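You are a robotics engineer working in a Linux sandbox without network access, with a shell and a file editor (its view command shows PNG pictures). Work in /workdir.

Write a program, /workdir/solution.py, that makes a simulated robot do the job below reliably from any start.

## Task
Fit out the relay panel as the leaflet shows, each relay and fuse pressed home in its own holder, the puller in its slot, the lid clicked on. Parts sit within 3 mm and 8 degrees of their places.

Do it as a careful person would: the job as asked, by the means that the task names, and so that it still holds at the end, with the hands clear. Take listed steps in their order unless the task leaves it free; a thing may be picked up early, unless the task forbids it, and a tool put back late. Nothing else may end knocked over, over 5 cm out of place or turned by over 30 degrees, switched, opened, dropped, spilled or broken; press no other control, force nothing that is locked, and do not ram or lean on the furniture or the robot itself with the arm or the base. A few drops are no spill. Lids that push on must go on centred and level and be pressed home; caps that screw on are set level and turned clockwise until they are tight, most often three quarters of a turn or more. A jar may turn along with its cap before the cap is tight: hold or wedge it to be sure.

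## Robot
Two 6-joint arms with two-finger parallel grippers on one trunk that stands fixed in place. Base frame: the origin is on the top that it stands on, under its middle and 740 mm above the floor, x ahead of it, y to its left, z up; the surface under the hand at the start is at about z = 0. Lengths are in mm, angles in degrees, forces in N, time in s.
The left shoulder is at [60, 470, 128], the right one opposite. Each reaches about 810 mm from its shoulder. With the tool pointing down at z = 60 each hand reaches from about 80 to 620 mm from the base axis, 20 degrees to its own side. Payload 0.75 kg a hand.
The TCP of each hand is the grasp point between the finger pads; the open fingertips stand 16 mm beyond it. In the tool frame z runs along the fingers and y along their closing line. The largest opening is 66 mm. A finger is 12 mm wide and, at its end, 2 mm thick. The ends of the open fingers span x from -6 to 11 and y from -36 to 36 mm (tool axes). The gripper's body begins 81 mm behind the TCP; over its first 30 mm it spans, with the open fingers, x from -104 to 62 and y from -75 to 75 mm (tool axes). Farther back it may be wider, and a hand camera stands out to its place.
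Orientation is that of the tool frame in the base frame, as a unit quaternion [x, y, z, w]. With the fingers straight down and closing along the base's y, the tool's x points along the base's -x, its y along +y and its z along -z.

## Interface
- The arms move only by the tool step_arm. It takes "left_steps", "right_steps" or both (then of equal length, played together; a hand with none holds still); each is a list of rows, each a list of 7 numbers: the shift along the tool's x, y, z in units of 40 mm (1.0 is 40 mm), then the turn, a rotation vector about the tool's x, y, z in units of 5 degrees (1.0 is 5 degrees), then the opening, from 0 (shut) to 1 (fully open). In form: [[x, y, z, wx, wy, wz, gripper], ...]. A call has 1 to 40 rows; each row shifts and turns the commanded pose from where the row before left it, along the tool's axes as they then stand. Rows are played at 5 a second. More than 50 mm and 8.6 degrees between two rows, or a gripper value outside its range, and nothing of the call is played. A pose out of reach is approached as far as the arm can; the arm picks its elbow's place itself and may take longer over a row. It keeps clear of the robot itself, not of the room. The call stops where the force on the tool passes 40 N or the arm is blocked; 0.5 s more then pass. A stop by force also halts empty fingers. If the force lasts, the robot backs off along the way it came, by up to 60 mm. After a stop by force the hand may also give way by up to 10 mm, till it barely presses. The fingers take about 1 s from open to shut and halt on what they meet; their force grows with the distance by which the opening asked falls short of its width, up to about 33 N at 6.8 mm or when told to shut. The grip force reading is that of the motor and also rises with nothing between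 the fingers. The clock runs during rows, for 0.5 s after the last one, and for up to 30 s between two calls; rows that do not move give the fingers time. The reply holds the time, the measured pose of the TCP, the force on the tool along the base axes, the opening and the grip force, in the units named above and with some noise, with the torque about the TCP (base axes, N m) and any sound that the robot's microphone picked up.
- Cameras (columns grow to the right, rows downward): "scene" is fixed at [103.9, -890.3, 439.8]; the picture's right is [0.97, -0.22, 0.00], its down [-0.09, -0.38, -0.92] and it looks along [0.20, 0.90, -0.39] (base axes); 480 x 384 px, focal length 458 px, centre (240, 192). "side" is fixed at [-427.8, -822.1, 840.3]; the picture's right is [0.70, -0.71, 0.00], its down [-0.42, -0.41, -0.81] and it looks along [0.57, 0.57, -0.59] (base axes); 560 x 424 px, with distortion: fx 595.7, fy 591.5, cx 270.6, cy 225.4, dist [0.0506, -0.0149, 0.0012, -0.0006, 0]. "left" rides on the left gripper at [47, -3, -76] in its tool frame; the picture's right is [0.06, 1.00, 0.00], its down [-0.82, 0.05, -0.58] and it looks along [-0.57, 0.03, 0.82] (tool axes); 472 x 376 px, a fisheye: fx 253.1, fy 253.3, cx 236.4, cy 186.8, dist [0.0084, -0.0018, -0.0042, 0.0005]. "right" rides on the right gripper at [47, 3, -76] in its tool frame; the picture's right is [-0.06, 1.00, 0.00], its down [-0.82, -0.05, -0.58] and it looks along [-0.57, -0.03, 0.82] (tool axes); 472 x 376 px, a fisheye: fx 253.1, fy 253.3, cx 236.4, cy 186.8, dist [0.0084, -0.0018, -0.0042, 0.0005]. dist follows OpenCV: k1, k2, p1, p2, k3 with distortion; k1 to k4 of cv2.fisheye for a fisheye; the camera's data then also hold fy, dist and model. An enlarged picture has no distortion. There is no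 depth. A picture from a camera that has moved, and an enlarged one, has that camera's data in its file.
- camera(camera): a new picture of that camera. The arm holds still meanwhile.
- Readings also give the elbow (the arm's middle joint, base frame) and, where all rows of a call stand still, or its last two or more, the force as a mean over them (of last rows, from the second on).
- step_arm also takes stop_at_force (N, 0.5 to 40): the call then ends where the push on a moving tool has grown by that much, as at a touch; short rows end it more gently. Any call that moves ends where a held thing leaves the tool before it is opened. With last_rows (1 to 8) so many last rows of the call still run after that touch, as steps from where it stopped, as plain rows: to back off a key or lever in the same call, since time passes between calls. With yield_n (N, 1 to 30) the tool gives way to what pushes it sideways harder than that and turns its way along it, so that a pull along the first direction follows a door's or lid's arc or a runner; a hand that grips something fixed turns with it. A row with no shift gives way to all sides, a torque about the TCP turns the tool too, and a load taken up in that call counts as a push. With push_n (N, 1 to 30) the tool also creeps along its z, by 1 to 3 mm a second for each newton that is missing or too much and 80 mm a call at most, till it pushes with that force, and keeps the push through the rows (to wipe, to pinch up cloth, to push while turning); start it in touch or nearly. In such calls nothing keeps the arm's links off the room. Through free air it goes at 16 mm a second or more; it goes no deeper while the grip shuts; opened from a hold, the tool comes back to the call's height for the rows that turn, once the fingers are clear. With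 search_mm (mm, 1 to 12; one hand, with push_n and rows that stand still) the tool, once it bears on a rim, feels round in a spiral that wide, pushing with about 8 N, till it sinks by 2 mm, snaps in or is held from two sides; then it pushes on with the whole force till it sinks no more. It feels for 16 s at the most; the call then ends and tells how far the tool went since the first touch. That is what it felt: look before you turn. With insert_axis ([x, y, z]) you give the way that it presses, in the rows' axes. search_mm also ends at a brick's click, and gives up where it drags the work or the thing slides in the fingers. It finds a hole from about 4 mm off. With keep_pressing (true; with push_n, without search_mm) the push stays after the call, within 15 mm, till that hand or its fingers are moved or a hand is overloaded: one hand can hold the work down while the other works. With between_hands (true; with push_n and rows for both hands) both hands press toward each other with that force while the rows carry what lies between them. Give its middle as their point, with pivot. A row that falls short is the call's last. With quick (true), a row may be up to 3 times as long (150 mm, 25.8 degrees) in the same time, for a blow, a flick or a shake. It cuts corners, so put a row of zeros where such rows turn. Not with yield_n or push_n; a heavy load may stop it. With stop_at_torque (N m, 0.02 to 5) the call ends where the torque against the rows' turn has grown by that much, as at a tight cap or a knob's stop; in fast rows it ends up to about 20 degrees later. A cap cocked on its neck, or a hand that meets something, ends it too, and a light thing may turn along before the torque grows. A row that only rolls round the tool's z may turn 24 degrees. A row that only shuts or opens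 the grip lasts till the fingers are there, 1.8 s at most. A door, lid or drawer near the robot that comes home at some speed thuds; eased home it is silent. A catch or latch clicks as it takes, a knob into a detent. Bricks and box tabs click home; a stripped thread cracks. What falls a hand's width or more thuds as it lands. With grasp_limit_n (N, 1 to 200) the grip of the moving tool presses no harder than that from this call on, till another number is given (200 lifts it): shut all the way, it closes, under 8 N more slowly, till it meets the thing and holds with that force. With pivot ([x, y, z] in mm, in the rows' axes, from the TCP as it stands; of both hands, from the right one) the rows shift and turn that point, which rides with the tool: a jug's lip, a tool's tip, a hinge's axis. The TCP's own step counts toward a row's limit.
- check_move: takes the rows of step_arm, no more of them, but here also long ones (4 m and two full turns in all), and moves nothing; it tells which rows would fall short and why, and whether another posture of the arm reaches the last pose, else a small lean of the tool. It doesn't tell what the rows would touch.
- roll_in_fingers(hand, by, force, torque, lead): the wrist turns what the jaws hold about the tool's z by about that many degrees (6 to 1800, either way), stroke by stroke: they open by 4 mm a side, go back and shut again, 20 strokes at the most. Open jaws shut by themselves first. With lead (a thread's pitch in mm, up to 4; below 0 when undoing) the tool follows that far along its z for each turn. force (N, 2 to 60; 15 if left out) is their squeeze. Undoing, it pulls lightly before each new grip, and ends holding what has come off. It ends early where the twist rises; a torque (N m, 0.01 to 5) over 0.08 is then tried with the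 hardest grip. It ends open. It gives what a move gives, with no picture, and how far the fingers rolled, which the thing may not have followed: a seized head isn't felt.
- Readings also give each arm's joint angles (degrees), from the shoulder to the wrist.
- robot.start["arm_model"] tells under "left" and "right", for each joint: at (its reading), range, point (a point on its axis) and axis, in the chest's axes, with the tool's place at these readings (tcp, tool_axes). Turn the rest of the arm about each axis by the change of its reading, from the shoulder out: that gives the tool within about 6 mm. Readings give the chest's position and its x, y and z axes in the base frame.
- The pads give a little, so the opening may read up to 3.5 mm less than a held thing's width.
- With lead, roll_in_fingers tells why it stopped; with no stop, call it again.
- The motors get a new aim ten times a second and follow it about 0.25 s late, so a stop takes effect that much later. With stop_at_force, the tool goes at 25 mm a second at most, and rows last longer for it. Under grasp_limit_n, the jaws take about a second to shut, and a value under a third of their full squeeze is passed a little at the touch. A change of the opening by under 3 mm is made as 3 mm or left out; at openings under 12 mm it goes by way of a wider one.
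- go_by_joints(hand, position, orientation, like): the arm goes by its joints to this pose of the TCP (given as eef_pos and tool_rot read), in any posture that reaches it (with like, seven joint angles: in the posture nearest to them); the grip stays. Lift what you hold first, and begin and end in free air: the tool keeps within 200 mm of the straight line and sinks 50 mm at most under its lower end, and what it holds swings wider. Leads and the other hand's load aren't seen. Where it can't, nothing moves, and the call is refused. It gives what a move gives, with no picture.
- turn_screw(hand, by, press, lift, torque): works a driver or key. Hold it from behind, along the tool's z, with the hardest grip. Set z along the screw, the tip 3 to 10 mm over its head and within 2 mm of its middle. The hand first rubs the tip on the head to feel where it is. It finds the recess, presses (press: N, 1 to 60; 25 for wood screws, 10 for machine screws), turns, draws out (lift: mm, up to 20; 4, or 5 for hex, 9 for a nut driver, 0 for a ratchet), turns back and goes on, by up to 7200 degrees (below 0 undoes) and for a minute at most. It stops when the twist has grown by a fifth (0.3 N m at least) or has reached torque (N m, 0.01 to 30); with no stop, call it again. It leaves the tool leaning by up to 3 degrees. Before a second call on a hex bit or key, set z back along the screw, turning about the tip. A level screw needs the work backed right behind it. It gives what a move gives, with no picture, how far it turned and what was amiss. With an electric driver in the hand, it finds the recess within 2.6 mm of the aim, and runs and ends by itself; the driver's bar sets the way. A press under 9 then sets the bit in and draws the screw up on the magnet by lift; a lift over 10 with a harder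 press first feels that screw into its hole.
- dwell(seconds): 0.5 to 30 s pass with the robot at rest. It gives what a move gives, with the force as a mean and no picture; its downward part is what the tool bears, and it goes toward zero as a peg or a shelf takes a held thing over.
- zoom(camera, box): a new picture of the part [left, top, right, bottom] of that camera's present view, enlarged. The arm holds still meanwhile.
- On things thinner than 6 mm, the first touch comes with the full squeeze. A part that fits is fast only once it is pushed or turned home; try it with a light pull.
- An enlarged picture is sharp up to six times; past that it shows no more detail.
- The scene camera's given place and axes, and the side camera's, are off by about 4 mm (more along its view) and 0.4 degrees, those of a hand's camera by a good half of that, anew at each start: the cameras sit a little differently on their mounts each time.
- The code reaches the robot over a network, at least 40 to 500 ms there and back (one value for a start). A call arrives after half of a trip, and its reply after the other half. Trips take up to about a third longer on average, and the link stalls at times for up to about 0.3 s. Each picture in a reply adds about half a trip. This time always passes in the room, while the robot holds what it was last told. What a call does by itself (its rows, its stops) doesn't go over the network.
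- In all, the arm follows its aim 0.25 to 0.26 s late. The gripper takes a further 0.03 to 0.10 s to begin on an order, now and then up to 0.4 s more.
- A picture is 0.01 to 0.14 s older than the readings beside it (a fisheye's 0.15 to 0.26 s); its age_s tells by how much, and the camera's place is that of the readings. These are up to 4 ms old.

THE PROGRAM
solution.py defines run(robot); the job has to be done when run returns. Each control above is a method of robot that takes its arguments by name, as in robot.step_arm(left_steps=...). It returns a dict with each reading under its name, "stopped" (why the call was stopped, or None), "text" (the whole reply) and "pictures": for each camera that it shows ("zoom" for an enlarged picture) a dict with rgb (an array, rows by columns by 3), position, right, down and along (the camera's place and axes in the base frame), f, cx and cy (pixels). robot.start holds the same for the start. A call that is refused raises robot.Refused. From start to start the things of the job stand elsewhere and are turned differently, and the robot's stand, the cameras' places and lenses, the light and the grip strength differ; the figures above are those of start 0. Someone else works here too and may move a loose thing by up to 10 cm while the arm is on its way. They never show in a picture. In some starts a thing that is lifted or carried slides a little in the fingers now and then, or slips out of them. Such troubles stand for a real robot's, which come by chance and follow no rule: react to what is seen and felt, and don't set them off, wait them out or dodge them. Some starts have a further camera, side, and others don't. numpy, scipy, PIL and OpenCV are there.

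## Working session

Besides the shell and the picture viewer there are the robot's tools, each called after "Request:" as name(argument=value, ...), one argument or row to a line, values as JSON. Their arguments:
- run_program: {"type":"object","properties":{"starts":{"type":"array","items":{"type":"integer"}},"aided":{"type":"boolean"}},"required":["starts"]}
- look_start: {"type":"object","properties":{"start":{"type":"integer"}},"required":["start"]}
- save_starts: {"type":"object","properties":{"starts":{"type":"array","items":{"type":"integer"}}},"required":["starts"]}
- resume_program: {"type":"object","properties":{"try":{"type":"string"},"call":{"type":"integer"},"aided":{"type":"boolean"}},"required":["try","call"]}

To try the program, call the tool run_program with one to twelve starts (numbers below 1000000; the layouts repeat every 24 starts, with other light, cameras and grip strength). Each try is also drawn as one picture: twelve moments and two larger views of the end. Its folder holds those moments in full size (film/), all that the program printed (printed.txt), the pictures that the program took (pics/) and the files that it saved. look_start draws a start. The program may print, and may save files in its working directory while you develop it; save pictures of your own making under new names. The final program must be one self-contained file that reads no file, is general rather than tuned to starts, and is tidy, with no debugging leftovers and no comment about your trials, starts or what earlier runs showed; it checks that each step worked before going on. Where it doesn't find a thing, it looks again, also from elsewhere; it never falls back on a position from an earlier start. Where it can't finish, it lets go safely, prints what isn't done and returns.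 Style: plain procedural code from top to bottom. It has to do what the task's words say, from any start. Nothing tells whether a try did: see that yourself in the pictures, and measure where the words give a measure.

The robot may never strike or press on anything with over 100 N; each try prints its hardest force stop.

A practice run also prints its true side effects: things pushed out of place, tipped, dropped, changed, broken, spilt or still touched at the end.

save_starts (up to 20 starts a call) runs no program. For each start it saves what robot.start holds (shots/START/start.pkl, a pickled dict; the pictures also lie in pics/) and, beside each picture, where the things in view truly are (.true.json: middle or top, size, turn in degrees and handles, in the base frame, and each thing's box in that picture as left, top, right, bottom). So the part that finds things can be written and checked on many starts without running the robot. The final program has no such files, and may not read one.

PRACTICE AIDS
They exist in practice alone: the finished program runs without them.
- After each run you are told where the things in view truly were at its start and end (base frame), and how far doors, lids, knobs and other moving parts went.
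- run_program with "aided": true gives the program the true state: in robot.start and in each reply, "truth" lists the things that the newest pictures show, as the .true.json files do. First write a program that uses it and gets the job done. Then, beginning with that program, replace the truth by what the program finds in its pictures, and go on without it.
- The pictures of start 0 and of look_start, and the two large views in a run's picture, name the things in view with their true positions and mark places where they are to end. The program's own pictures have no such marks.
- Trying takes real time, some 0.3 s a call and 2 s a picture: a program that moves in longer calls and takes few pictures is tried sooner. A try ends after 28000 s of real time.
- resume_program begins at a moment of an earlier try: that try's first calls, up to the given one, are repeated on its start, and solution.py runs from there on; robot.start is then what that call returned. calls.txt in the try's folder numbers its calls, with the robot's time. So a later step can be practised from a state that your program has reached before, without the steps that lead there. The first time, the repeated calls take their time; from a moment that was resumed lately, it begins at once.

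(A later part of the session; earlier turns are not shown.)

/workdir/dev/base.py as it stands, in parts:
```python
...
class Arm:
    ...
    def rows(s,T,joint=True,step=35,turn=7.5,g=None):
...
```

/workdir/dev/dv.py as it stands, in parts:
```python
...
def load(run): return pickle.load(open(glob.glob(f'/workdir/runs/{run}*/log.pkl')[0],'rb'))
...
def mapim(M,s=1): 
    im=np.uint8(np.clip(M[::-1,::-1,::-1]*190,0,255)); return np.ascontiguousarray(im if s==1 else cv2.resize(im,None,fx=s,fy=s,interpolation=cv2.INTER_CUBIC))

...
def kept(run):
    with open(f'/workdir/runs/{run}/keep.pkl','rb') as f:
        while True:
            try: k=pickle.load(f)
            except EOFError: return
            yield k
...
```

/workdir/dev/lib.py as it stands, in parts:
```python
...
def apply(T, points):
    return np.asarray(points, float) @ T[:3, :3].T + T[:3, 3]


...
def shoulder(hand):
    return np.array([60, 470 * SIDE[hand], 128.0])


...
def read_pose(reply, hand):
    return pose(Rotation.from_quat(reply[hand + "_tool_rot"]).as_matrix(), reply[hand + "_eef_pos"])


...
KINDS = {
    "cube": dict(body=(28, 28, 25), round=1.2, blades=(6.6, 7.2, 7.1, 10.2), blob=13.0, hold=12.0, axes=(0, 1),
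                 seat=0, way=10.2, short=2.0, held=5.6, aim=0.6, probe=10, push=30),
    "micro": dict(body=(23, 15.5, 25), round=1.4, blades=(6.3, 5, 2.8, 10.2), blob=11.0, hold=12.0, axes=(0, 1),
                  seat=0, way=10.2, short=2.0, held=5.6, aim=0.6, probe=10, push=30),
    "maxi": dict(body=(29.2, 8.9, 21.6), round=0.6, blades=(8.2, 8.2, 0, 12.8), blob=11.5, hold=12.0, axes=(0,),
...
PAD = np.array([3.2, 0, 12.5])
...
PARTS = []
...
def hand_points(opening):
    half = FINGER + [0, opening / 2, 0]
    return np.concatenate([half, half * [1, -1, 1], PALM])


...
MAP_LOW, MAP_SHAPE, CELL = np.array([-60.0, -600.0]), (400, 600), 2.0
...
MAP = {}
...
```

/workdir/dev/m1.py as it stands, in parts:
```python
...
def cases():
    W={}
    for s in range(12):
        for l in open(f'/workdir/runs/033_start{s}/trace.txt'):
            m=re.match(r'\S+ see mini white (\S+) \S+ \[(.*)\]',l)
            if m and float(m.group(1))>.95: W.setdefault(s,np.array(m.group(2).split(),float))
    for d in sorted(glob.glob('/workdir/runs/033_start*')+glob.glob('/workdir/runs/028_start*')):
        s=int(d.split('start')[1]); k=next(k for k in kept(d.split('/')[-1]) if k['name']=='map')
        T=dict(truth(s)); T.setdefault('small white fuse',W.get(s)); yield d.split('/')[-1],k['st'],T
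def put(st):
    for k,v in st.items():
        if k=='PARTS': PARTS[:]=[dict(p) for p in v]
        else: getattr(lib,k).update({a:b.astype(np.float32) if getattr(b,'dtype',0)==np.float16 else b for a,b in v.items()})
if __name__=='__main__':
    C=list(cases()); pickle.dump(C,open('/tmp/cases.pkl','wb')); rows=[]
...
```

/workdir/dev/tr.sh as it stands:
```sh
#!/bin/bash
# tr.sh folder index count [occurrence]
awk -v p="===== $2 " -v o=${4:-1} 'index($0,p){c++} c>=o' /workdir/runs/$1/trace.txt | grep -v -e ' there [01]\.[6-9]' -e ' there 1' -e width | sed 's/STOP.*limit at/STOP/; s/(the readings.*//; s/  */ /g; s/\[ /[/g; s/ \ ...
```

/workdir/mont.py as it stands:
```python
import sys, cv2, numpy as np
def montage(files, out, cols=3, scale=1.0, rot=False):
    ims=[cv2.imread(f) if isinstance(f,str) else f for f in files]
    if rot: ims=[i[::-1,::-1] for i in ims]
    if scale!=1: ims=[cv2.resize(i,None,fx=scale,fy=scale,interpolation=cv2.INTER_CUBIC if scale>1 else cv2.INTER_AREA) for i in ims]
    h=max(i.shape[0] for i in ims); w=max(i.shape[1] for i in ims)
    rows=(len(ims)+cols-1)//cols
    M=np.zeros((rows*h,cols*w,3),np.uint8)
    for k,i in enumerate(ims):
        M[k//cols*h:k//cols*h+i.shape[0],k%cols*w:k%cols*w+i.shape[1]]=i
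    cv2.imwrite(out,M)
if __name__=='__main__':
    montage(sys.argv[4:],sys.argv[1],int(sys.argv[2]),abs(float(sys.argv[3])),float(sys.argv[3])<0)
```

View /tmp/a.png

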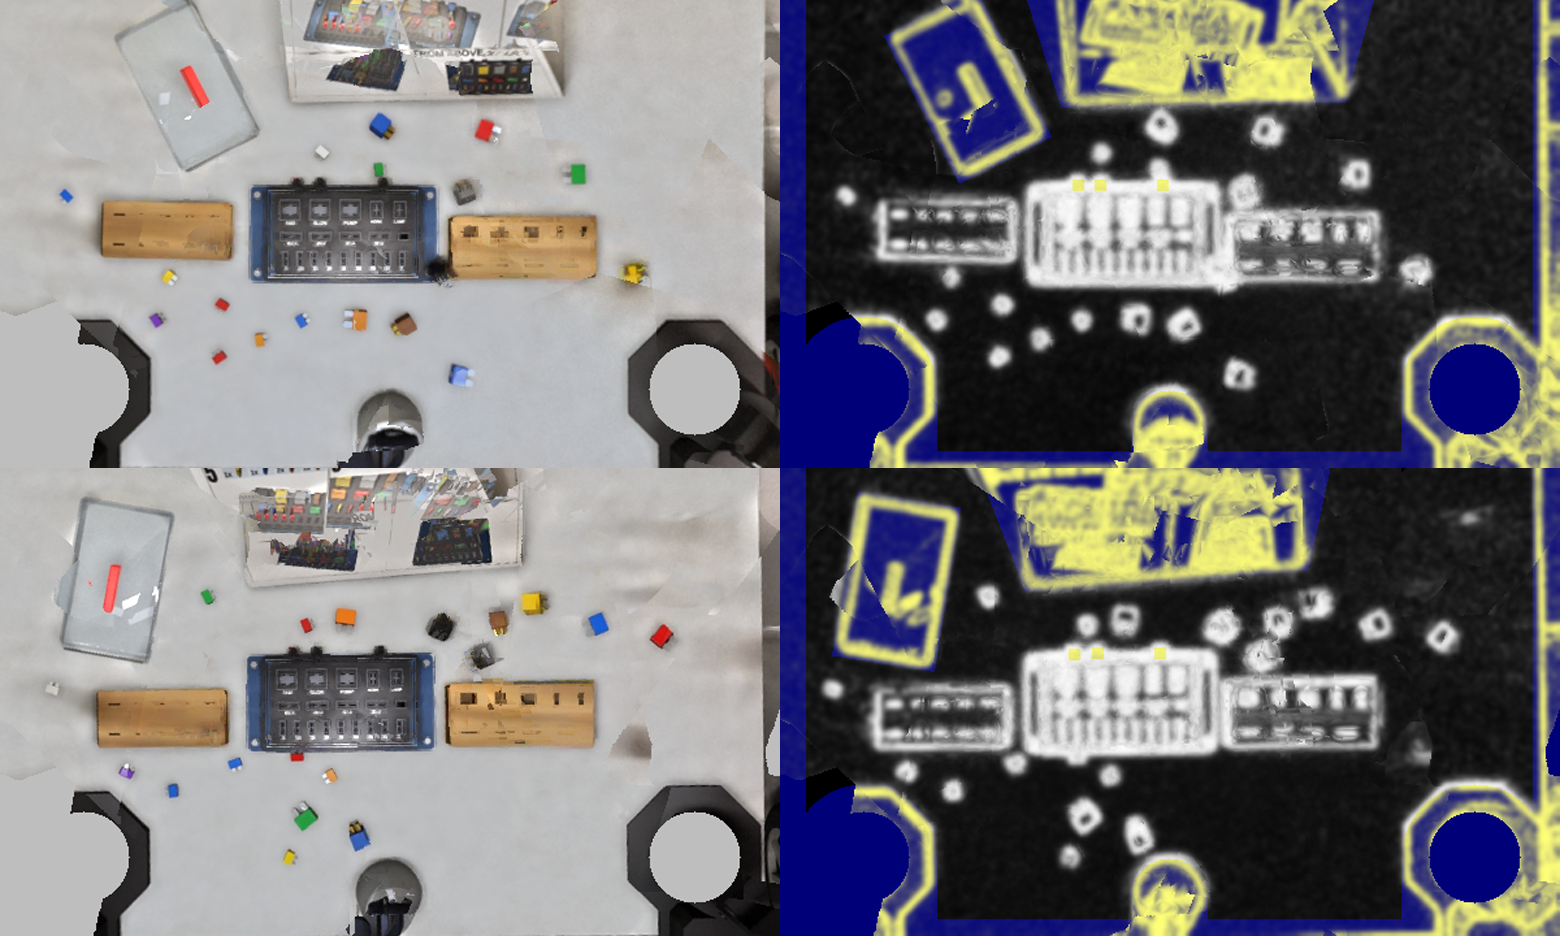

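```bash
cd /workdir/dev; cat > n2.py <<'E'
from m1 import *
def labelled(s=1.3,T=None):
    im=mapim(MAP['colours'],s)
    for p in PARTS:
        if p['place'] is None or p['kind']=='lid': continue
        i,j=(p['place'][:2]-MAP_LOW)/CELL; u,v=int((MAP_SHAPE[1]-1-j)*s),int((MAP_SHAPE[0]-1-i)*s)
        cv2.circle(im,(u,v),int(KINDS[p['kind']]['blob']*s*.5+6),(0,160,0) if p['pose'] is not None else (0,0,255),1); cv2.putText(im,p['colour'][:4]+p['kind'][1],(u-16,v-13),0,.38,(0,0,0),1,cv2.LINE_AA)
    return im[int(50*s):]
if __name__=='__main__':
    ims=[]
    for a in sys.argv[1:]:
        run,n=a.split(':'); k=[k for k in kept('033_start'+run) if k['name']=='map'][int(n)]; put(k['st'])
        e=cv2.resize(np.uint8(np.dstack([MAP['edges']]*3)*255)[::-1,::-1],None,fx=1.3,fy=1.3)[65:]
        ims+=[labelled(),e]
    montage(ims,'/tmp/a.png',2)
E
python3 n2.py 1:1 1:2
```

```text
(no output)
```

View /tmp/a.png

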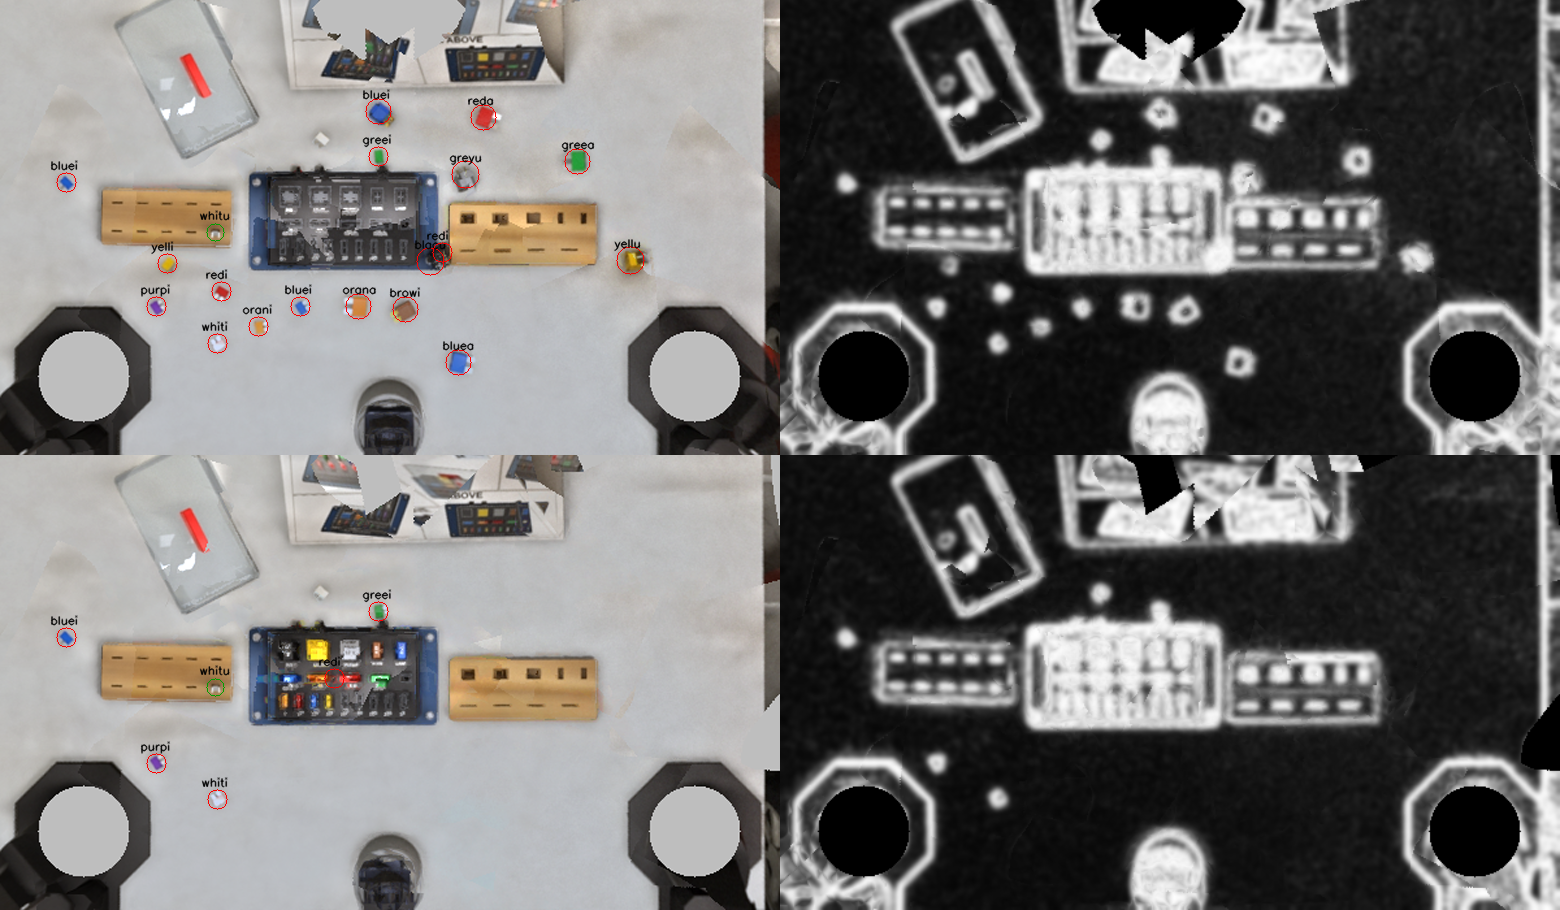

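```bash
cd /workdir/dev; cat > b9.py <<'E'
from dv import *
foot=shoulder('right')*[1,1,0]; S=pickle.load(open('foot.pkl','rb'))
W1=[apply(T,hand_points(op))-foot for op in (66,29,0) for T in S[op,1] if T[2,3]<100]
def dist(v,W):
    x,y,z=np.abs(W.T); return np.maximum.reduce([x-v[0],y-v[1],(x+y)*.707-v[2],W[:,2]-v[3]])
r=least_squares(lambda v:[dist(v,W).min() for W in W1],[95,95,105,75],loss='cauchy',f_scale=3); print(r.x,np.percentile(r.fun,[2,10,50,90,98]))
for v in ([106,106,106,85],[108,108,108,85],[106,100,110,85]): print(v,np.percentile([dist(v,W).min() for W in W1],[2,10,50,90,98]))
E
python3 b9.py
```

```text
[106.26  92.88 112.04  83.8 ] [-9.01 -4.23 -0.03  3.81  5.93]
[106, 106, 106, 85] [-9.9  -4.75  0.9   6.65  9.97]
[108, 108, 108, 85] [-11.82  -6.45  -0.61   4.98   7.99]
[106, 100, 110, 85] [-9.36 -5.08 -0.08  4.56  6.5 ]
```

```bash
cd /workdir/dev; tail -qn1 ../runs/033_start*/printed.txt; grep -h -B4 -A2 "press" ../runs/033_start7/trace.txt | tail -22 | cut -c1-200; echo; ./tr.sh 033_start8 16 24 | tail -16; cat lg.py
```

```text
calls 1870 clock 2563 real 3032 cpu 152
calls 1981 clock 3364 real 3646 cpu 182
calls 1902 clock 2685 real 3081 cpu 144
calls 2286 clock 3526 real 4080 cpu 321
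calls 1470 clock 2462 real 2769 cpu 101
calls 2214 clock 3556 real 3947 cpu 152
calls 1957 clock 3517 real 3787 cpu 168
calls 1672 clock 2179 real 2617 cpu 106
calls 2891 clock 5259 real 6301 cpu 1324
calls 1734 clock 2569 real 2937 cpu 126
calls 2093 clock 2312 real 2888 cpu 101
calls 2498 clock 3237 real 3677 cpu 193
1361/2028 inspect True 1.07 [ 0.1  0.1  0.2  1.6 -0.   0. ] [-0.   0.   0.3]
1361/2028 stands [-0.6  0.   2.8  1.9 -0.3  0.1]
1375/2049 SOUND heard: snap
1375/2049 press right 0 [4.4 2.1 0.1] [ 0.4 -2.9  0.1] [ 2.5  2.2 23.6] ['snap']
1376/2050 ===== 16 small blue fuse
1381/2061 see mini blue 1.43 0.33 [329.   52.3   8.1]
--
1496/2241 hover 5 [-0.1  0.3  9.2] [ 0.5 -0.1 -0.1]
1503/2247 work [-0.4, -0.1, -0.2, 5.1] [-0.1, -0.4, 1.3, 6.3] [-0.1, -0.4, 1.3, 11.6] [0.1, -0.1, 3.8, 14.4]
1506/2248 inspect True 0.84 [-0.2  1.8  0.   8.2  0.  -0.1] [ 0.  -0.5 -0.1]
1506/2248 stands [-0.4  1.2  2.8  7.9 -0.2  0.5]
1523/2272 press right 0 [] [-0.5  0.4 -2.9] [0.9 0.8 1.6] []
1528/2279 see mini purple 1.13 0.23 [ 262.2 -184.9   36.6]
1534/2292 drag right [ -7.8 -44.3   0. ] [ 0.7  0.2 -5.4]
--
1604/2389 work [-1.2, 0.6, 0.2, 5.8] [-0.5, 0.7, 1.3, 6.2] [-0.2, 0.6, 2.8, 9.7] [-0.2, 0.5, 3.2, 10.5] [-0.0, 0.5, 3.5, 13.4] [0.4, 1.0, 4.7, 15.6]
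1607/2390 inspect True 0.88 [ 0.  -0.5  0.  -2.6  0.   0. ] [-0.1  0.3  0.1]
1607/2390 stands [-0.   0.7  1.8 -2.8  0.1 -0.1]
1620/2411 SOUND heard: snap
1620/2411 press right 0 [0.4] [-0.3 -0.5  0.4] [ 1.   1.7 10.4] ['snap']
1621/2412 ===== 18 fuse puller
1626/2423 upright puller 0.50 [ 0.6 -0.5 -0.4  0.   0.   0.9]

1555 work [0.0, -1.2, 0.6, 5.2] [0.2, -0.6, 1.3, 4.6] [0.3, 0.9, 2.5, 5.9] [0.5, 2.1, 4.2, 10.6]
1558 inspect True 0.97 [0.2 -1.1 0.2 -4.5 -0. 0.] [-0.4 0.1 0.2]
1558 stands [0.9 1. 2.8 -3. 1. -0.4]
1578 press right 0 [] [-0. 0.4 -2.] [-0.2 0.6 2.2] []
1583 see mini blue 1.34 0.35 [257.3 -89.3 38.4]
1583 move right 4.34 1.47 0 [414. -228. 2.5]
1592 take right True [-0.1 -0.4 -0.5] 29.10
1608 see mini blue 1.25 0.25 [412.9 -227.6 1.6]
1608 direct right 1.17 52
1621 take right True [-0.6 1.2 0.8] 29.10
1628 inspect True 0.87 [-0.1 -0.6 -1.8 -2.6 -0. 0.1] [-0.1 0.2 0.3]
1635 hover 6 [-0.4 -0.2 8.7] [-0.7 0.2 0.4]
1645 work [-0.3, -0.9, -0.9, 5.4] [-0.7, -0.5, 0.9, 3.7] [-0.5, -0.6, 1.0, 7.5] [-0.4, -0.7, 1.7, 8.4] [-0.0, 0.2, 2.9, 10.6] [0.3, 2.0, 4.9, 11.5]
1648 inspect True 0.91 [0.1 -0.5 0.4 -2.1 0. 0.] [-0.1 0.2 0.2]
1648 stands [0.4 1.1 2. -1.8 0.8 -0.4]
1663 SOUND heard: snap
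import sys,pickle,numpy as np
from scipy.spatial.transform import Rotation
np.set_printoptions(precision=1,suppress=True,linewidth=200)
L=pickle.load(open(f'/workdir/runs/{sys.argv[1]}/log.pkl','rb'))['log']
for a,b in zip(sys.argv[2::2],sys.argv[3::2]):
  prev=None
  for e in L[int(a)-2:int(b)]:
    r=e['r']; k=[k for k in e['kw'] if k.endswith('steps')]
    if not k or e['name']!='step_arm': print(e['n'],e['name']); continue
    h=k[0][:-6]; R=Rotation.from_quat(r[h+'_tool_rot']).as_matrix(); p=np.array(r[h+'_eef_pos'])+R@[3.2,0,12.5]; rows=np.array(e['kw'][k[0]])
    d=R@(rows[:,:3].sum(0)*40+np.cross(np.radians(rows[:,3:6].sum(0)*5),[3.2,0,12.5]))
    if prev is not None: print(e['n'],h[0],len(rows),'cmd',d,'got',p-prev,'F',np.array(r[h+'_contact_force']).round(),r[h+'_grip_width'])
    prev=p
  print(p,r.get(h+'_joint angles'))
```

```bash
cd /workdir/dev; python3 lg.py 033_start7 1502 1524; python3 lg.py 033_start8 1553 1566;  python3 lg.py 033_start1 1805 1816; for s in 0 1 2 3 4 5 7 8 9 10 11; do grep -A3 stands ../runs/033_start$s/trace.txt | grep -e stands -e press | sed 's/^[0-9\/]* //; s/  */ /g' | awk '/stands/{if(s)print s; s=$0} /press/{print s " | " $0; s=""}' ; done | cut -c1-110 | head -70
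```

```text
1502 l 1 cmd [ -1.2   3.6 -10.9] got [ 0.1  0.  -0. ] F [-1.  7. 12.] 17.9
1503 l 1 cmd [-1.1  3.6 -9.4] got [ 0.1  0.3 -2.4] F [ 1. -2. 14.] 17.9
1504 l 2 cmd [-0.3 -7.4 24.9] got [-0.1 -0.1 -0.2] F [ 3. -3.  3.] 17.9
1505 zoom
1506 zoom
1507 l 1 cmd [0. 0. 0.] got [-2.8  1.4 -2.5] F [ 1. -2.  1.] 24.9
1508 l 5 cmd [ 9.5 -4.3 59.7] got [ 0.2 -1.5 35.4] F [-1.  1. -4.] 24.9
1509 l 22 cmd [273.4 203.4 328.7] got [ 44.1 624.9 169.9] F [ 4. -0.  2.] 24.9
1510 r 10 cmd [ 91.9  30.4 -16.6] got [ -33.9 -620.8 -158.9] F [-3. -4. -2.] 0.0
1511 r 4 cmd [ -4.8  -1.7 -24.1] got [  0.9   0.8 -19.5] F [1. 2. 2.] 0.0
1512 r 1 cmd [-0.8 -0.4 -3.5] got [-0.6 -0.1 -3.5] F [ 1. -0.  1.] 0.0
1513 r 1 cmd [-0.4 -0.3 -1.9] got [-0.2 -0.3 -1.4] F [1. 1. 2.] 0.0
1514 r 1 cmd [-0.2 -0.2 -1. ] got [ 0.  -0.1 -0.9] F [0. 0. 2.] 0.0
1515 r 1 cmd [-0.1 -0.  -1. ] got [-0.6 -0.8 -1.6] F [1. 1. 2.] 0.0
1516 r 1 cmd [ 0.1  0.4 -1. ] got [-0.4  0.6 -0.6] F [1. 0. 1.] 0.0
1517 r 1 cmd [ 0.4 -0.  -1. ] got [ 0.3  0.2 -0.9] F [0. 1. 2.] 0.0
1518 r 1 cmd [ 0.2 -0.  -1. ] got [-0.1  0.2 -1.1] F [0. 0. 2.] 0.0
1519 r 1 cmd [ 0.2 -0.1 -1. ] got [ 0.3  0.5 -1.3] F [ 0. -0.  3.] 0.0
1520 r 1 cmd [-0.  -0.4 -1. ] got [ 0.1  0.3 -0.7] F [1. 1. 2.] 0.0
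1521 r 1 cmd [-0.  -0.6 -1. ] got [-0.6 -0.8 -1.3] F [1. 1. 1.] 0.0
1522 r 1 cmd [ 0.3 -0.  -1. ] got [ 0.2  0.2 -0.9] F [0. 1. 2.] 0.0
1523 r 1 cmd [ 0.1 -0.2 -1. ] got [-0.2  0.  -1. ] F [1. 1. 2.] 0.0
1524 r 5 cmd [ 5.6  4.9 39.7] got [ 0.6 -0.4 27.5] F [-1.  0. -3.] 0.0
[ 257.6 -166.2   73.8] [58.3, 6.2, 0.0, 110.3, -3.5, 62.5, 58.7]
1553 r 1 cmd [-1.8 -2.9 -5. ] got [-0.2 -0.5 -0.7] F [1. 6. 5.] 18.1
1554 r 1 cmd [-1.8 -2.6 -5.1] got [-0.3 -1.4 -1.2] F [1. 5. 6.] 18.1
1555 r 1 cmd [-1.8 -2.  -4.4] got [-0.2 -1.1 -1.7] F [ 1.  3. 11.] 18.1
1556 r 2 cmd [-1.7  7.2 11.2] got [-0.1 -0.2  0. ] F [3. 0. 5.] 18.1
1557 zoom
1558 zoom
1559 r 1 cmd [0. 0. 0.] got [-3.5 -1.3 -2.6] F [2. 0. 1.] 25.1
1560 r 6 cmd [ 7.2  3.7 56. ] got [-2.2  1.3 43.5] F [-0. -1. -4.] 25.1
1561 l 22 cmd [-447.4  112.6  253.4] got [ 24.5 557.8 147.8] F [ 2. -0.  2.] 65.9
1562 r 17 cmd [ 11.5 -42.  -24.6] got [ -36.9 -552.6 -158.4] F [-2. -5. -0.] 0.0
1563 r 4 cmd [  1.4  -5.4 -24.2] got [  0.8   0.3 -18.9] F [-0.  1.  3.] 0.0
1564 r 1 cmd [ 1.2  1.9 -2.8] got [ 0.7  1.6 -2.7] F [0. 2. 2.] 0.0
1565 r 1 cmd [ 0.8  1.  -0.9] got [ 0.6  0.7 -1.4] F [-1.  1.  2.] 0.0
1566 r 1 cmd [ 0.5  0.5 -0. ] got [ 0.2 -0.2 -0.5] F [-1.  1.  1.] 0.0
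[ 250.4 -101.7   57.2] [60.2, 16.8, 0.0, 98.7, 4.6, 64.2, 59.2]
1805 l 1 cmd [-1.9  2.5 -4.7] got [ 0.   0.1 -0.4] F [ 2. -4. 10.] 17.9
1806 l 1 cmd [-1.9  2.5 -5. ] got [-0.5  0.3 -0.5] F [ 2. -4. 13.] 17.9
1807 l 2 cmd [ 5.3 -9.3 19.1] got [-0.2  0.1 -0.1] F [ 5. -5.  1.] 17.9
1808 zoom
1809 zoom
1810 l 1 cmd [0. 0. 0.] got [-3.6  0.9 -2. ] F [ 2. -2.  1.] 25.1
1811 l 6 cmd [ 7.1 -4.5 55.9] got [ 2.5 -2.9 43.2] F [-0. -0. -3.] 25.0
1812 r 22 cmd [-417.6  -84.   236.9] got [  23.2 -527.   149.8] F [4. 0. 2.] 65.8
1813 l 17 cmd [  8.1  33.7 -21.4] got [ -30.   524.1 -156.4] F [-2.  6. -0.] 0.0
1814 l 4 cmd [  3.2   5.6 -24. ] got [  3.4  -0.2 -18.1] F [ 0. -1.  1.] 0.0
1815 l 1 cmd [-0.6  0.  -3.5] got [ 0.   0.1 -3.8] F [ 0. -1.  3.] 0.0
1816 l 1 cmd [-0.5 -0.  -1.9] got [-1.2 -0.1 -1.7] F [-0.  0.  2.] 0.0
[255.4  74.   57.7] [62.1, 22.1, 0.0, 90.2, 2.8, 68.5, 64.0]
stands [-0.1 1. 1.9 1.3 -0.4 -0.1] | press left 0 [2.4 0.1] [-0.6 -0.3 0.1] [ 1.6 -2.8 15.3] ['snap']
stands [-0.1 1. 2.1 0.4 -0.4 0.3] | press left 0 [0.2] [-0.3 0.1 0.2] [ 2.6 -5.8 10.9] ['snap']
stands [ 0.3 1. 2.1 -0.6 0.4 -0.1] | press left 0 [0.7] [ 0.6 -0.4 0.7] [ 2.3 -0.6 7.5] ['snap']
stands [0.9 0.7 0.8 5. 0.7 0.2] | press right 0 [3.8 0.3] [-0.8 -0.8 0.3] [ 1.2 4. 16.2] ['snap']
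stands [-0.1 2.7 3.3 9.6 -0. 0.2]
stands [-0.1 -0.7 3.1 -4. 0.1 -0.1] | press right 0 [3.6 0. ] [ 0.3 -1. 0. ] [ 3.2 3.7 14.2] ['snap']
stands [ 0.2 0.7 1.9 1.6 -0.4 -0.2] | press right 0 [0.1] [-0.4 -0.3 0.1] [1.2 1.9 9.2] ['snap']
stands [-0.8 1.4 2.9 2.8 0.1 -0.1] | press left 0 [3.6 0.3] [0.7 1.9 0.3] [ 3.3 -4.3 13.2] ['snap']
stands [-0.4 1.1 2.4 0. -0.2 0.7] | press left 0 [2.2 0.1] [ 1.1 -0.1 0.1] [ 3.3 -4.6 18.1] ['snap']
stands [-0.1 1. 2. 6.3 0.2 -0.2] | press left 0 [2.2 0.1] [0.1 1.1 0.1] [ 0.4 -3.4 16.3] ['snap']
stands [ 0.3 -0.1 3.1 -3.1 0.7 -0. ] | press left 0 [3.7 0. ] [-0.3 1.4 0. ] [ 0.3 -0.6 12.8] ['snap']
stands [ 0.8 1.4 1.4 1.7 0.8 -0.2] | press left 0 [3.5 0.4] [-0.2 1.1 0.4] [ 0.8 -3.3 13.9] ['snap']
stands [-0.5 3.3 2.6 14.4 -0.4 0.7]
stands [-0.5 1.4 2.9 5.1 -0.6 0.8] | press left 0 [] [ 0.4 -0.1 -3.2] [ 0.3 -0.2 1.7] []
stands [-0.2 1.1 2.5 -1.4 -0.3 0.1] | press left 0 [4. 2.2 0. ] [1.3 0.9 0. ] [ 2.6 -5.2 21.6] ['snap']
stands [-0. 1.2 1.9 0.6 -0.1 -0.1] | press left 0 [0.2] [-0.5 0.8 0.2] [ 0.6 -1.1 8.3] ['snap']
stands [-0.2 1. 2.7 -2.9 0.4 0.1] | press left 0 [ 2.9 -0.4] [-0.1 1.7 -0.4] [ 2.4 -3.6 13.3] ['snap']
stands [ 1. 3.4 2.9 6.8 -0.2 0.5]
stands [ 0.6 1. 2. -0.3 0.3 -0.1] | press left 0 [-0.1] [-0.4 0.6 -0.1] [ 0.9 -1.6 8.4] ['snap']
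stands [ 0.4 0.8 3.1 -5. 0. -0.1] | press right 0 [ 3.5 -0.2] [-1.2 -1. -0.2] [ 0.8 2.5 14. ] ['snap']
stands [-0.1 0.9 2.3 1.4 -0.3 0.1] | press right 0 [ 2.1 -0.2] [ 0.5 -0.2 -0.2] [ 2.2 3.5 14.7] ['snap']
stands [-0.9 1.3 2.9 2.2 -0.3 0. ] | press left 0 [3.8 2.3 0.2] [1. 1. 0.2] [ 5.1 -3.8 22.2] ['snap']
stands [-0.5 1.1 2.1 1.4 -0. 0.2] | press left 0 [1.7 0.2] [-0.4 0.4 0.2] [ 0.8 -3.1 17.5] ['snap']
stands [ -0. -0.9 2.8 -10.1 -0. 0.1] | press left 0 [2.3 0.2] [-0.5 -0.1 0.2] [ 0.3 -1.9 19.9] ['snap']
stands [ -0.3 -1.1 3.2 -12.4 0.4 0.5] | press left 0 [1.8 0.5] [0. 0.3 0.5] [ 1. -1.3 17.2] ['snap']
stands [-0.5 1.1 2.8 -6.3 0.6 -0.2] | press left 0 [3.4 0.1] [0.4 1. 0.1] [ 2.5 -3.3 12.4] ['snap']
stands [-0.1 -0.2 1.6 -3.4 0.1 0.4] | press left 0 [2.2 0.3] [-0.2 0.1 0.3] [ 2.1 -1.1 15.6] ['snap']
stands [-0.4 1.6 2.1 22.3 0.1 0.3]
stands [ -0.9 -1. 4.3 -17.3 -0.6 0. ]
stands [ 0.5 0.9 1.9 -3.1 0. -0. ] | press right 0 [0.8] [-1.2 -0.1 0.8] [ 1.3 0.1 10.2] ['snap']
stands [ 0.1 1.3 2.3 0.5 -0.1 -0.1] | press left 0 [ 1.8 -0.2] [ 0.9 0.9 -0.2] [ 2.4 -3. 16. ] ['snap']
stands [ 0.2 0.8 1.7 -1.8 -0.4 0.2] | press right 0 [0.5] [-0.2 -1.1 0.5] [1.6 4.6 7.9] ['snap']
stands [0.2 3.5 3. 8.5 0.5 0.1]
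stands [-0. 1.4 3. 0.7 0.4 0.2] | press left 0 [ 3.7 1.9 -0.5] [-0.3 1. -0.5] [ 3.2 -7.8 23.4] ['snap']
stands [-0.4 -2.1 4.2 17.2 -0.3 -0.1]
stands [-0.2 1.1 3. -3. -0.2 0.1] | press right 0 [3.6 0. ] [ 0.9 -1.3 0. ] [ 1.4 4.6 16.8] ['snap']
stands [ 0.3 1.1 1.8 2.1 -0.1 0.4] | press right 0 [0.2] [-0.4 -0.6 0.2] [-0.3 0.6 9.7] ['snap']
stands [-0.4 1.6 2.2 21.2 0.2 -0.3]
stands [ 0. 0.9 1.9 -0.6 -0.1 -0. ] | press left 0 [ 1.3 -0.3] [-0.7 -0.6 -0.3] [ 3.2 -7.4 16.7] ['snap']
stands [ 0.2 0.8 1.8 -1.3 0.6 -0.1] | press right 0 [0.4] [-0.6 -0.4 0.4] [ 0.3 -0.3 8.7] ['snap']
stands [ 0.5 0.7 1.7 2. -0.1 0.1] | press right 0 [0.7] [-0. -0.7 0.7] [0.8 1.5 8.7] ['snap']
stands [-0.6 0. 2.8 1.9 -0.3 0.1] | press right 0 [4.4 2.1 0.1] [ 0.4 -2.9 0.1] [ 2.5 2.2 23.6] ['snap']
stands [-0.4 1.2 2.8 7.9 -0.2 0.5] | press right 0 [] [-0.5 0.4 -2.9] [0.9 0.8 1.6] []
stands [-0. 0.7 1.8 -2.8 0.1 -0.1] | press right 0 [0.4] [-0.3 -0.5 0.4] [ 1. 1.7 10.4] ['snap']
stands [-0.4 3.3 2.6 6. 0.5 -0.3]
stands [-0. 1.2 3.7 9.3 -0.2 0. ] | press left 0 [ 3.1 -0.4] [ 0.2 0.8 -0.4] [ 2.3 -5.6 14.9] ['snap']
stands [ 0.4 0.9 1.9 1.9 0.6 -0.1] | press left 0 [ 2.9 -0.6] [-0.2 1.5 -0.6] [ 4.1 -4.7 13.1] ['snap']
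stands [ 0.9 1. 2.8 -3. 1. -0.4] | press right 0 [] [-0. 0.4 -2. ] [-0.2 0.6 2.2] []
stands [ 0.4 1.1 2. -1.8 0.8 -0.4] | press right 0 [0.1] [ 0.4 -1. 0.1] [1.1 1.3 8.4] ['snap']
stands [-0.5 1.3 2.8 3.5 -0.6 0.7] | press right 0 [ 2.1 -0.2] [ 1.3 -1.4 -0.2] [ 3.6 4.8 15.9] ['snap']
stands [0.4 1. 3.3 6.4 0.7 0.1] | press left 0 [4.2 0.2] [-1.2 1.9 0.2] [ 1. -0.8 14.5] ['snap']
stands [-0.7 1.5 2.9 1.7 -0.2 0.2] | press left 0 [3.7 0.8] [0.3 2.3 0.8] [ 1.7 -2.6 9.2] ['snap']
stands [-0.9 1.1 2.4 1.8 0.2 -0.3] | press left 0 [3.8 0.3] [0.1 1.6 0.3] [ 2.3 -3.2 13.6] ['snap']
stands [ 0.1 0.7 3.1 -5.3 0.9 -0.1] | press left 0 [3.8 0.3] [0.1 0.9 0.3] [ 2.7 -2.4 14.4] ['snap']
stands [-0. 1.1 1.9 0.1 -0. -0.3] | press left 0 [0.4] [0.3 0.1 0.4] [ 0.3 -0.1 7.8] ['snap']
stands [ 0. 0.2 2.2 -5.4 -0.1 0.2] | press left 0 [1.1] [-0.7 -0.5 1.1] [ 1.6 -2.2 8.5] ['snap']
stands [-0. -0. 2.6 -6.2 0. 0. ] | press left 0 [0.3] [0.3 0.1 0.3] [-1.1 -0.8 8.9] ['snap']
stands [-0. 2.5 -0.7 7.4 -0.2 0. ]
stands [-0.6 0.8 0.6 5.1 -0.6 0.3] | press right 0 [ 3.2 -0.1] [-1. -1.2 -0.1] [ 0.2 3.3 16.7] ['snap']
stands [-0.1 1.1 1.6 7.8 -0.3 0.4] | press left 0 [0.5] [ 0.1 -0.6 0.5] [ 2.9 -4. 11.6] ['snap']
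stands [-0.1 0.8 1.8 -3.9 -0.1 -0. ] | press left 0 [2.1 0.1] [-0.1 0.1 0.1] [ 3.6 -5.6 17. ] ['snap']
stands [-0.1 0.8 1.9 -2.6 0.3 0. ] | press left 0 [0.3] [-0.2 0.8 0.3] [ 0.6 -4. 10. ] ['snap']
stands [-0.1 0.9 2. 0.8 0.7 0. ] | press left 0 [1.1] [ 0.2 -0. 1.1] [ 0.2 -1.5 7.8] ['snap']
stands [-0.8 -1.4 3.1 -7.3 -0.4 -0.1] | press right 0 [0.2] [ 0.4 -1.7 0.2] [1. 1.7 9.3] ['snap']
stands [-0.4 0.9 2.2 3.5 0.9 -0.4] | press right 0 [0.3] [-0.6 -1. 0.3] [1.5 3.5 7.6] ['snap']
stands [ 0.1 0.9 2.1 2.1 0.2 -0.3] | press right 0 [2.1 0.1] [ 1. -0.6 0.1] [ 4.5 4.9 13.9] ['snap']
stands [ 0. 1.3 2.4 9.4 0.2 -0.2] | press right 0 [0.2] [-0.1 -0.1 0.2] [ 0.2 -0.3 8.8] ['snap']
stands [ 0.4 1.3 3.4 4.4 0.3 -0.1] | press left 0 [ 3.1 -0.1] [-0.1 1.4 -0.1] [ 1.4 -3.5 15.7] ['snap']
stands [-0.2 0.9 1.7 0.5 -0.1 0. ] | press left 0 [-0.3] [ 0.2 0.2 -0.3] [ 1.3 -0.2 12.2] ['snap']
stands [-0.5 -2.7 5. 26.5 -0. 0.1]
```

```bash
cd /workdir/dev; cat > r1.py <<'E'
from dv import *
for d in sorted(glob.glob(f'/workdir/runs/{sys.argv[1]}_start*')):
    L=pickle.load(open(d+'/log.pkl','rb'))['log']; out=[]; prev=None
    for e in L:
        if e['name']!='step_arm': continue
        h=[k for k in e['kw'] if k.endswith('steps')][0][:-6]; r=e['r']; rows=np.array(e['kw'][h+'_steps'])
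        if prev is not None and np.abs(rows[:,:6]).max()<1e-6 and r[h+'_grip_width']>prev[h+'_grip_width']+3 and prev[h+'_gripper_force']>10:
            A,B=read_pose(prev,h),read_pose(r,h); dl=apply(B,PAD)-apply(A,PAD)
            if A[2,3]>38 and 200<A[0,3]<380: out.append('%d:%.1f/%.1f'%(prev[h+'_grip_width'],dl@A[:3,1],dl[2]))
        prev=r
    print(d[-2:],' '.join(out))
E
python3 r1.py 033
```

```text
t0 26:0.2/-0.5 26:-1.7/-1.3 26:-0.7/-0.2 21:1.3/-0.4 21:-1.0/-0.6 28:0.8/0.2 28:-0.1/-0.0 28:-0.0/-1.0 28:-1.0/-2.3 17:-0.2/0.4 17:0.1/0.2 17:-0.1/0.2 17:-0.0/0.0 17:0.0/-0.0 17:-0.6/0.2 17:-0.1/-0.3 17:-1.0/-1.2 17:-0.3/-0.2 7:0.5/-2.8 11:-0.4/0.6
t1 26:0.5/-1.0 26:-1.1/-0.3 26:-0.6/-0.2 21:0.1/-0.3 21:0.3/0.1 28:-0.9/-0.6 27:0.2/-0.9 27:-0.2/-3.0 27:0.0/0.0 17:-0.2/-0.7 17:-2.8/-0.0 17:-0.3/-1.1 17:1.6/-1.6 17:1.2/-1.2 17:2.0/-0.6 17:-0.3/-1.2 17:-0.3/-1.8 7:-0.8/-2.4 17:3.5/-2.0 17:1.1/0.1 11:-1.4/-1.6
10 26:0.5/-0.6 26:0.6/-2.6 26:1.2/-0.3 21:1.6/-0.4 21:0.7/-1.1 27:0.6/-0.3 27:0.6/-1.3 27:0.5/-0.6 27:0.2/-4.0 18:0.3/-0.7 18:0.0/-0.3 18:-1.2/-0.3 18:0.1/-0.5 18:-2.7/0.3 18:-0.2/-0.6 18:-1.7/-0.4 18:-1.1/-1.4 18:1.2/-0.6 7:-1.4/-1.3 11:0.0/-0.1
11 26:0.0/0.1 26:0.0/0.2 26:0.2/-0.4 21:0.4/-0.8 21:-0.8/-0.0 28:0.3/-0.1 28:-1.1/0.1 28:-0.6/-0.9 18:0.4/-0.1 18:0.8/-1.8 18:1.4/-1.1 18:-1.3/-0.6 18:-0.3/-0.8 18:-1.0/-1.5 18:-0.2/-1.0 18:0.5/-1.3 18:-0.0/-0.0 7:0.6/-1.5
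t2 27:0.8/-2.1 27:-0.5/-0.6 27:-0.5/-1.0 22:1.1/-0.4 22:-0.4/-0.2 28:1.2/-0.2 28:0.2/0.2 28:1.2/-3.7 28:-0.3/0.1 28:0.2/-0.1 18:-0.1/-0.4 18:0.6/-1.6 18:-0.1/-0.8 18:-1.5/-2.2 18:2.8/0.1 18:-0.2/-2.1 18:0.5/0.4 18:-3.1/0.1 18:-1.0/0.3 7:-0.4/-1.9 11:0.1/0.6
t3 26:0.6/-3.2 26:2.5/-0.6 26:-0.4/-1.8 21:-0.7/-2.1 21:1.7/-2.0 28:0.1/0.1 28:-0.3/0.0 28:-0.8/-0.0 28:0.6/-0.2 17:0.2/0.2 17:-0.4/0.3 17:-1.1/0.2 17:0.2/-0.0 17:0.3/0.0 17:-0.0/0.0 17:-0.0/0.1 17:0.3/-0.6 17:1.3/0.2 10:1.1/-0.2 27:0.3/-0.7 28:0.5/-0.0
t4 26:0.4/-1.8 26:-1.0/-2.0 26:0.2/0.2 21:0.3/-0.2 21:-0.0/-3.1 28:-0.0/-0.2 28:-0.0/0.3 28:0.0/-0.7 28:1.0/-0.3 17:-0.1/0.1 17:0.1/-0.2 17:2.0/-0.5 17:0.7/0.4 17:0.2/0.1 17:0.4/-0.3 17:-0.4/0.5 17:-0.3/0.1 17:-0.2/-0.0 7:0.5/-1.2 11:-0.4/0.1
t5 26:-0.9/-3.8 26:-0.4/0.3 26:0.9/-0.5 21:-0.4/1.0 21:-0.0/-0.3 28:0.8/-3.9 28:0.2/0.2 28:-1.1/-0.9 28:-1.9/-0.3 18:0.5/-1.7 18:1.9/-1.5 18:-0.2/-0.6 18:0.3/-0.5 18:0.2/-0.2 18:-0.7/-0.1 18:-0.1/-0.1 18:0.0/-0.2 18:-0.3/0.1 7:-0.7/-2.5 11:0.6/0.2
t6 26:3.4/-7.6 26:1.0/-1.1 21:-0.1/-1.1 28:0.1/0.2 28:-0.4/-0.3 28:0.1/-0.1 17:-0.5/-0.2 17:-0.6/0.3 17:0.7/-0.6 17:0.0/0.2 17:-0.9/-1.0 17:0.3/-1.1 17:-0.0/-0.2 17:0.9/0.7 17:-0.1/-0.7 26:0.0/0.0 26:-2.9/-1.6 21:-0.9/-1.4 28:0.1/-0.1
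t7 26:0.1/0.0 26:-1.0/-0.1 26:-1.2/-1.0 21:-0.4/-0.2 21:-0.1/-0.4 28:-0.5/0.2 28:-0.1/0.3 28:-0.4/-0.1 28:-0.7/-0.3 17:-0.9/-0.9 17:0.9/-0.9 17:0.6/-0.8 17:0.7/-0.5 17:1.5/-0.5 17:0.1/0.0 17:1.0/-1.2 17:2.7/-0.1 17:2.9/-2.5 17:0.3/0.5 7:0.1/-1.0 11:-0.1/-0.5
t8 26:0.1/-1.7 26:0.4/-1.3 26:0.3/-0.5 21:1.0/-0.8 21:0.5/-0.9 28:1.0/-0.8 28:1.2/-1.7 28:-1.2/-0.8 28:0.2/-1.6 18:0.5/-0.1 18:0.5/-1.8 18:0.2/0.6 18:0.2/0.7 17:0.0/0.1 18:0.0/0.0 18:-3.4/-2.6 18:-2.2/-4.0 18:-0.3/-0.1 7:-0.9/0.1
t9 26:0.3/0.2 26:-0.4/-1.4 26:-0.9/-0.9 21:-0.4/-2.3 21:-0.7/-1.0 28:-0.3/-0.3 28:0.1/0.6 28:-0.1/0.2 17:-0.4/-0.0 17:-0.2/0.1 17:-0.2/0.1 17:-0.2/-0.7 17:0.3/0.0 17:0.1/0.4 17:0.1/0.7 17:0.4/-2.1 17:-0.0/0.2 11:0.2/0.4
```

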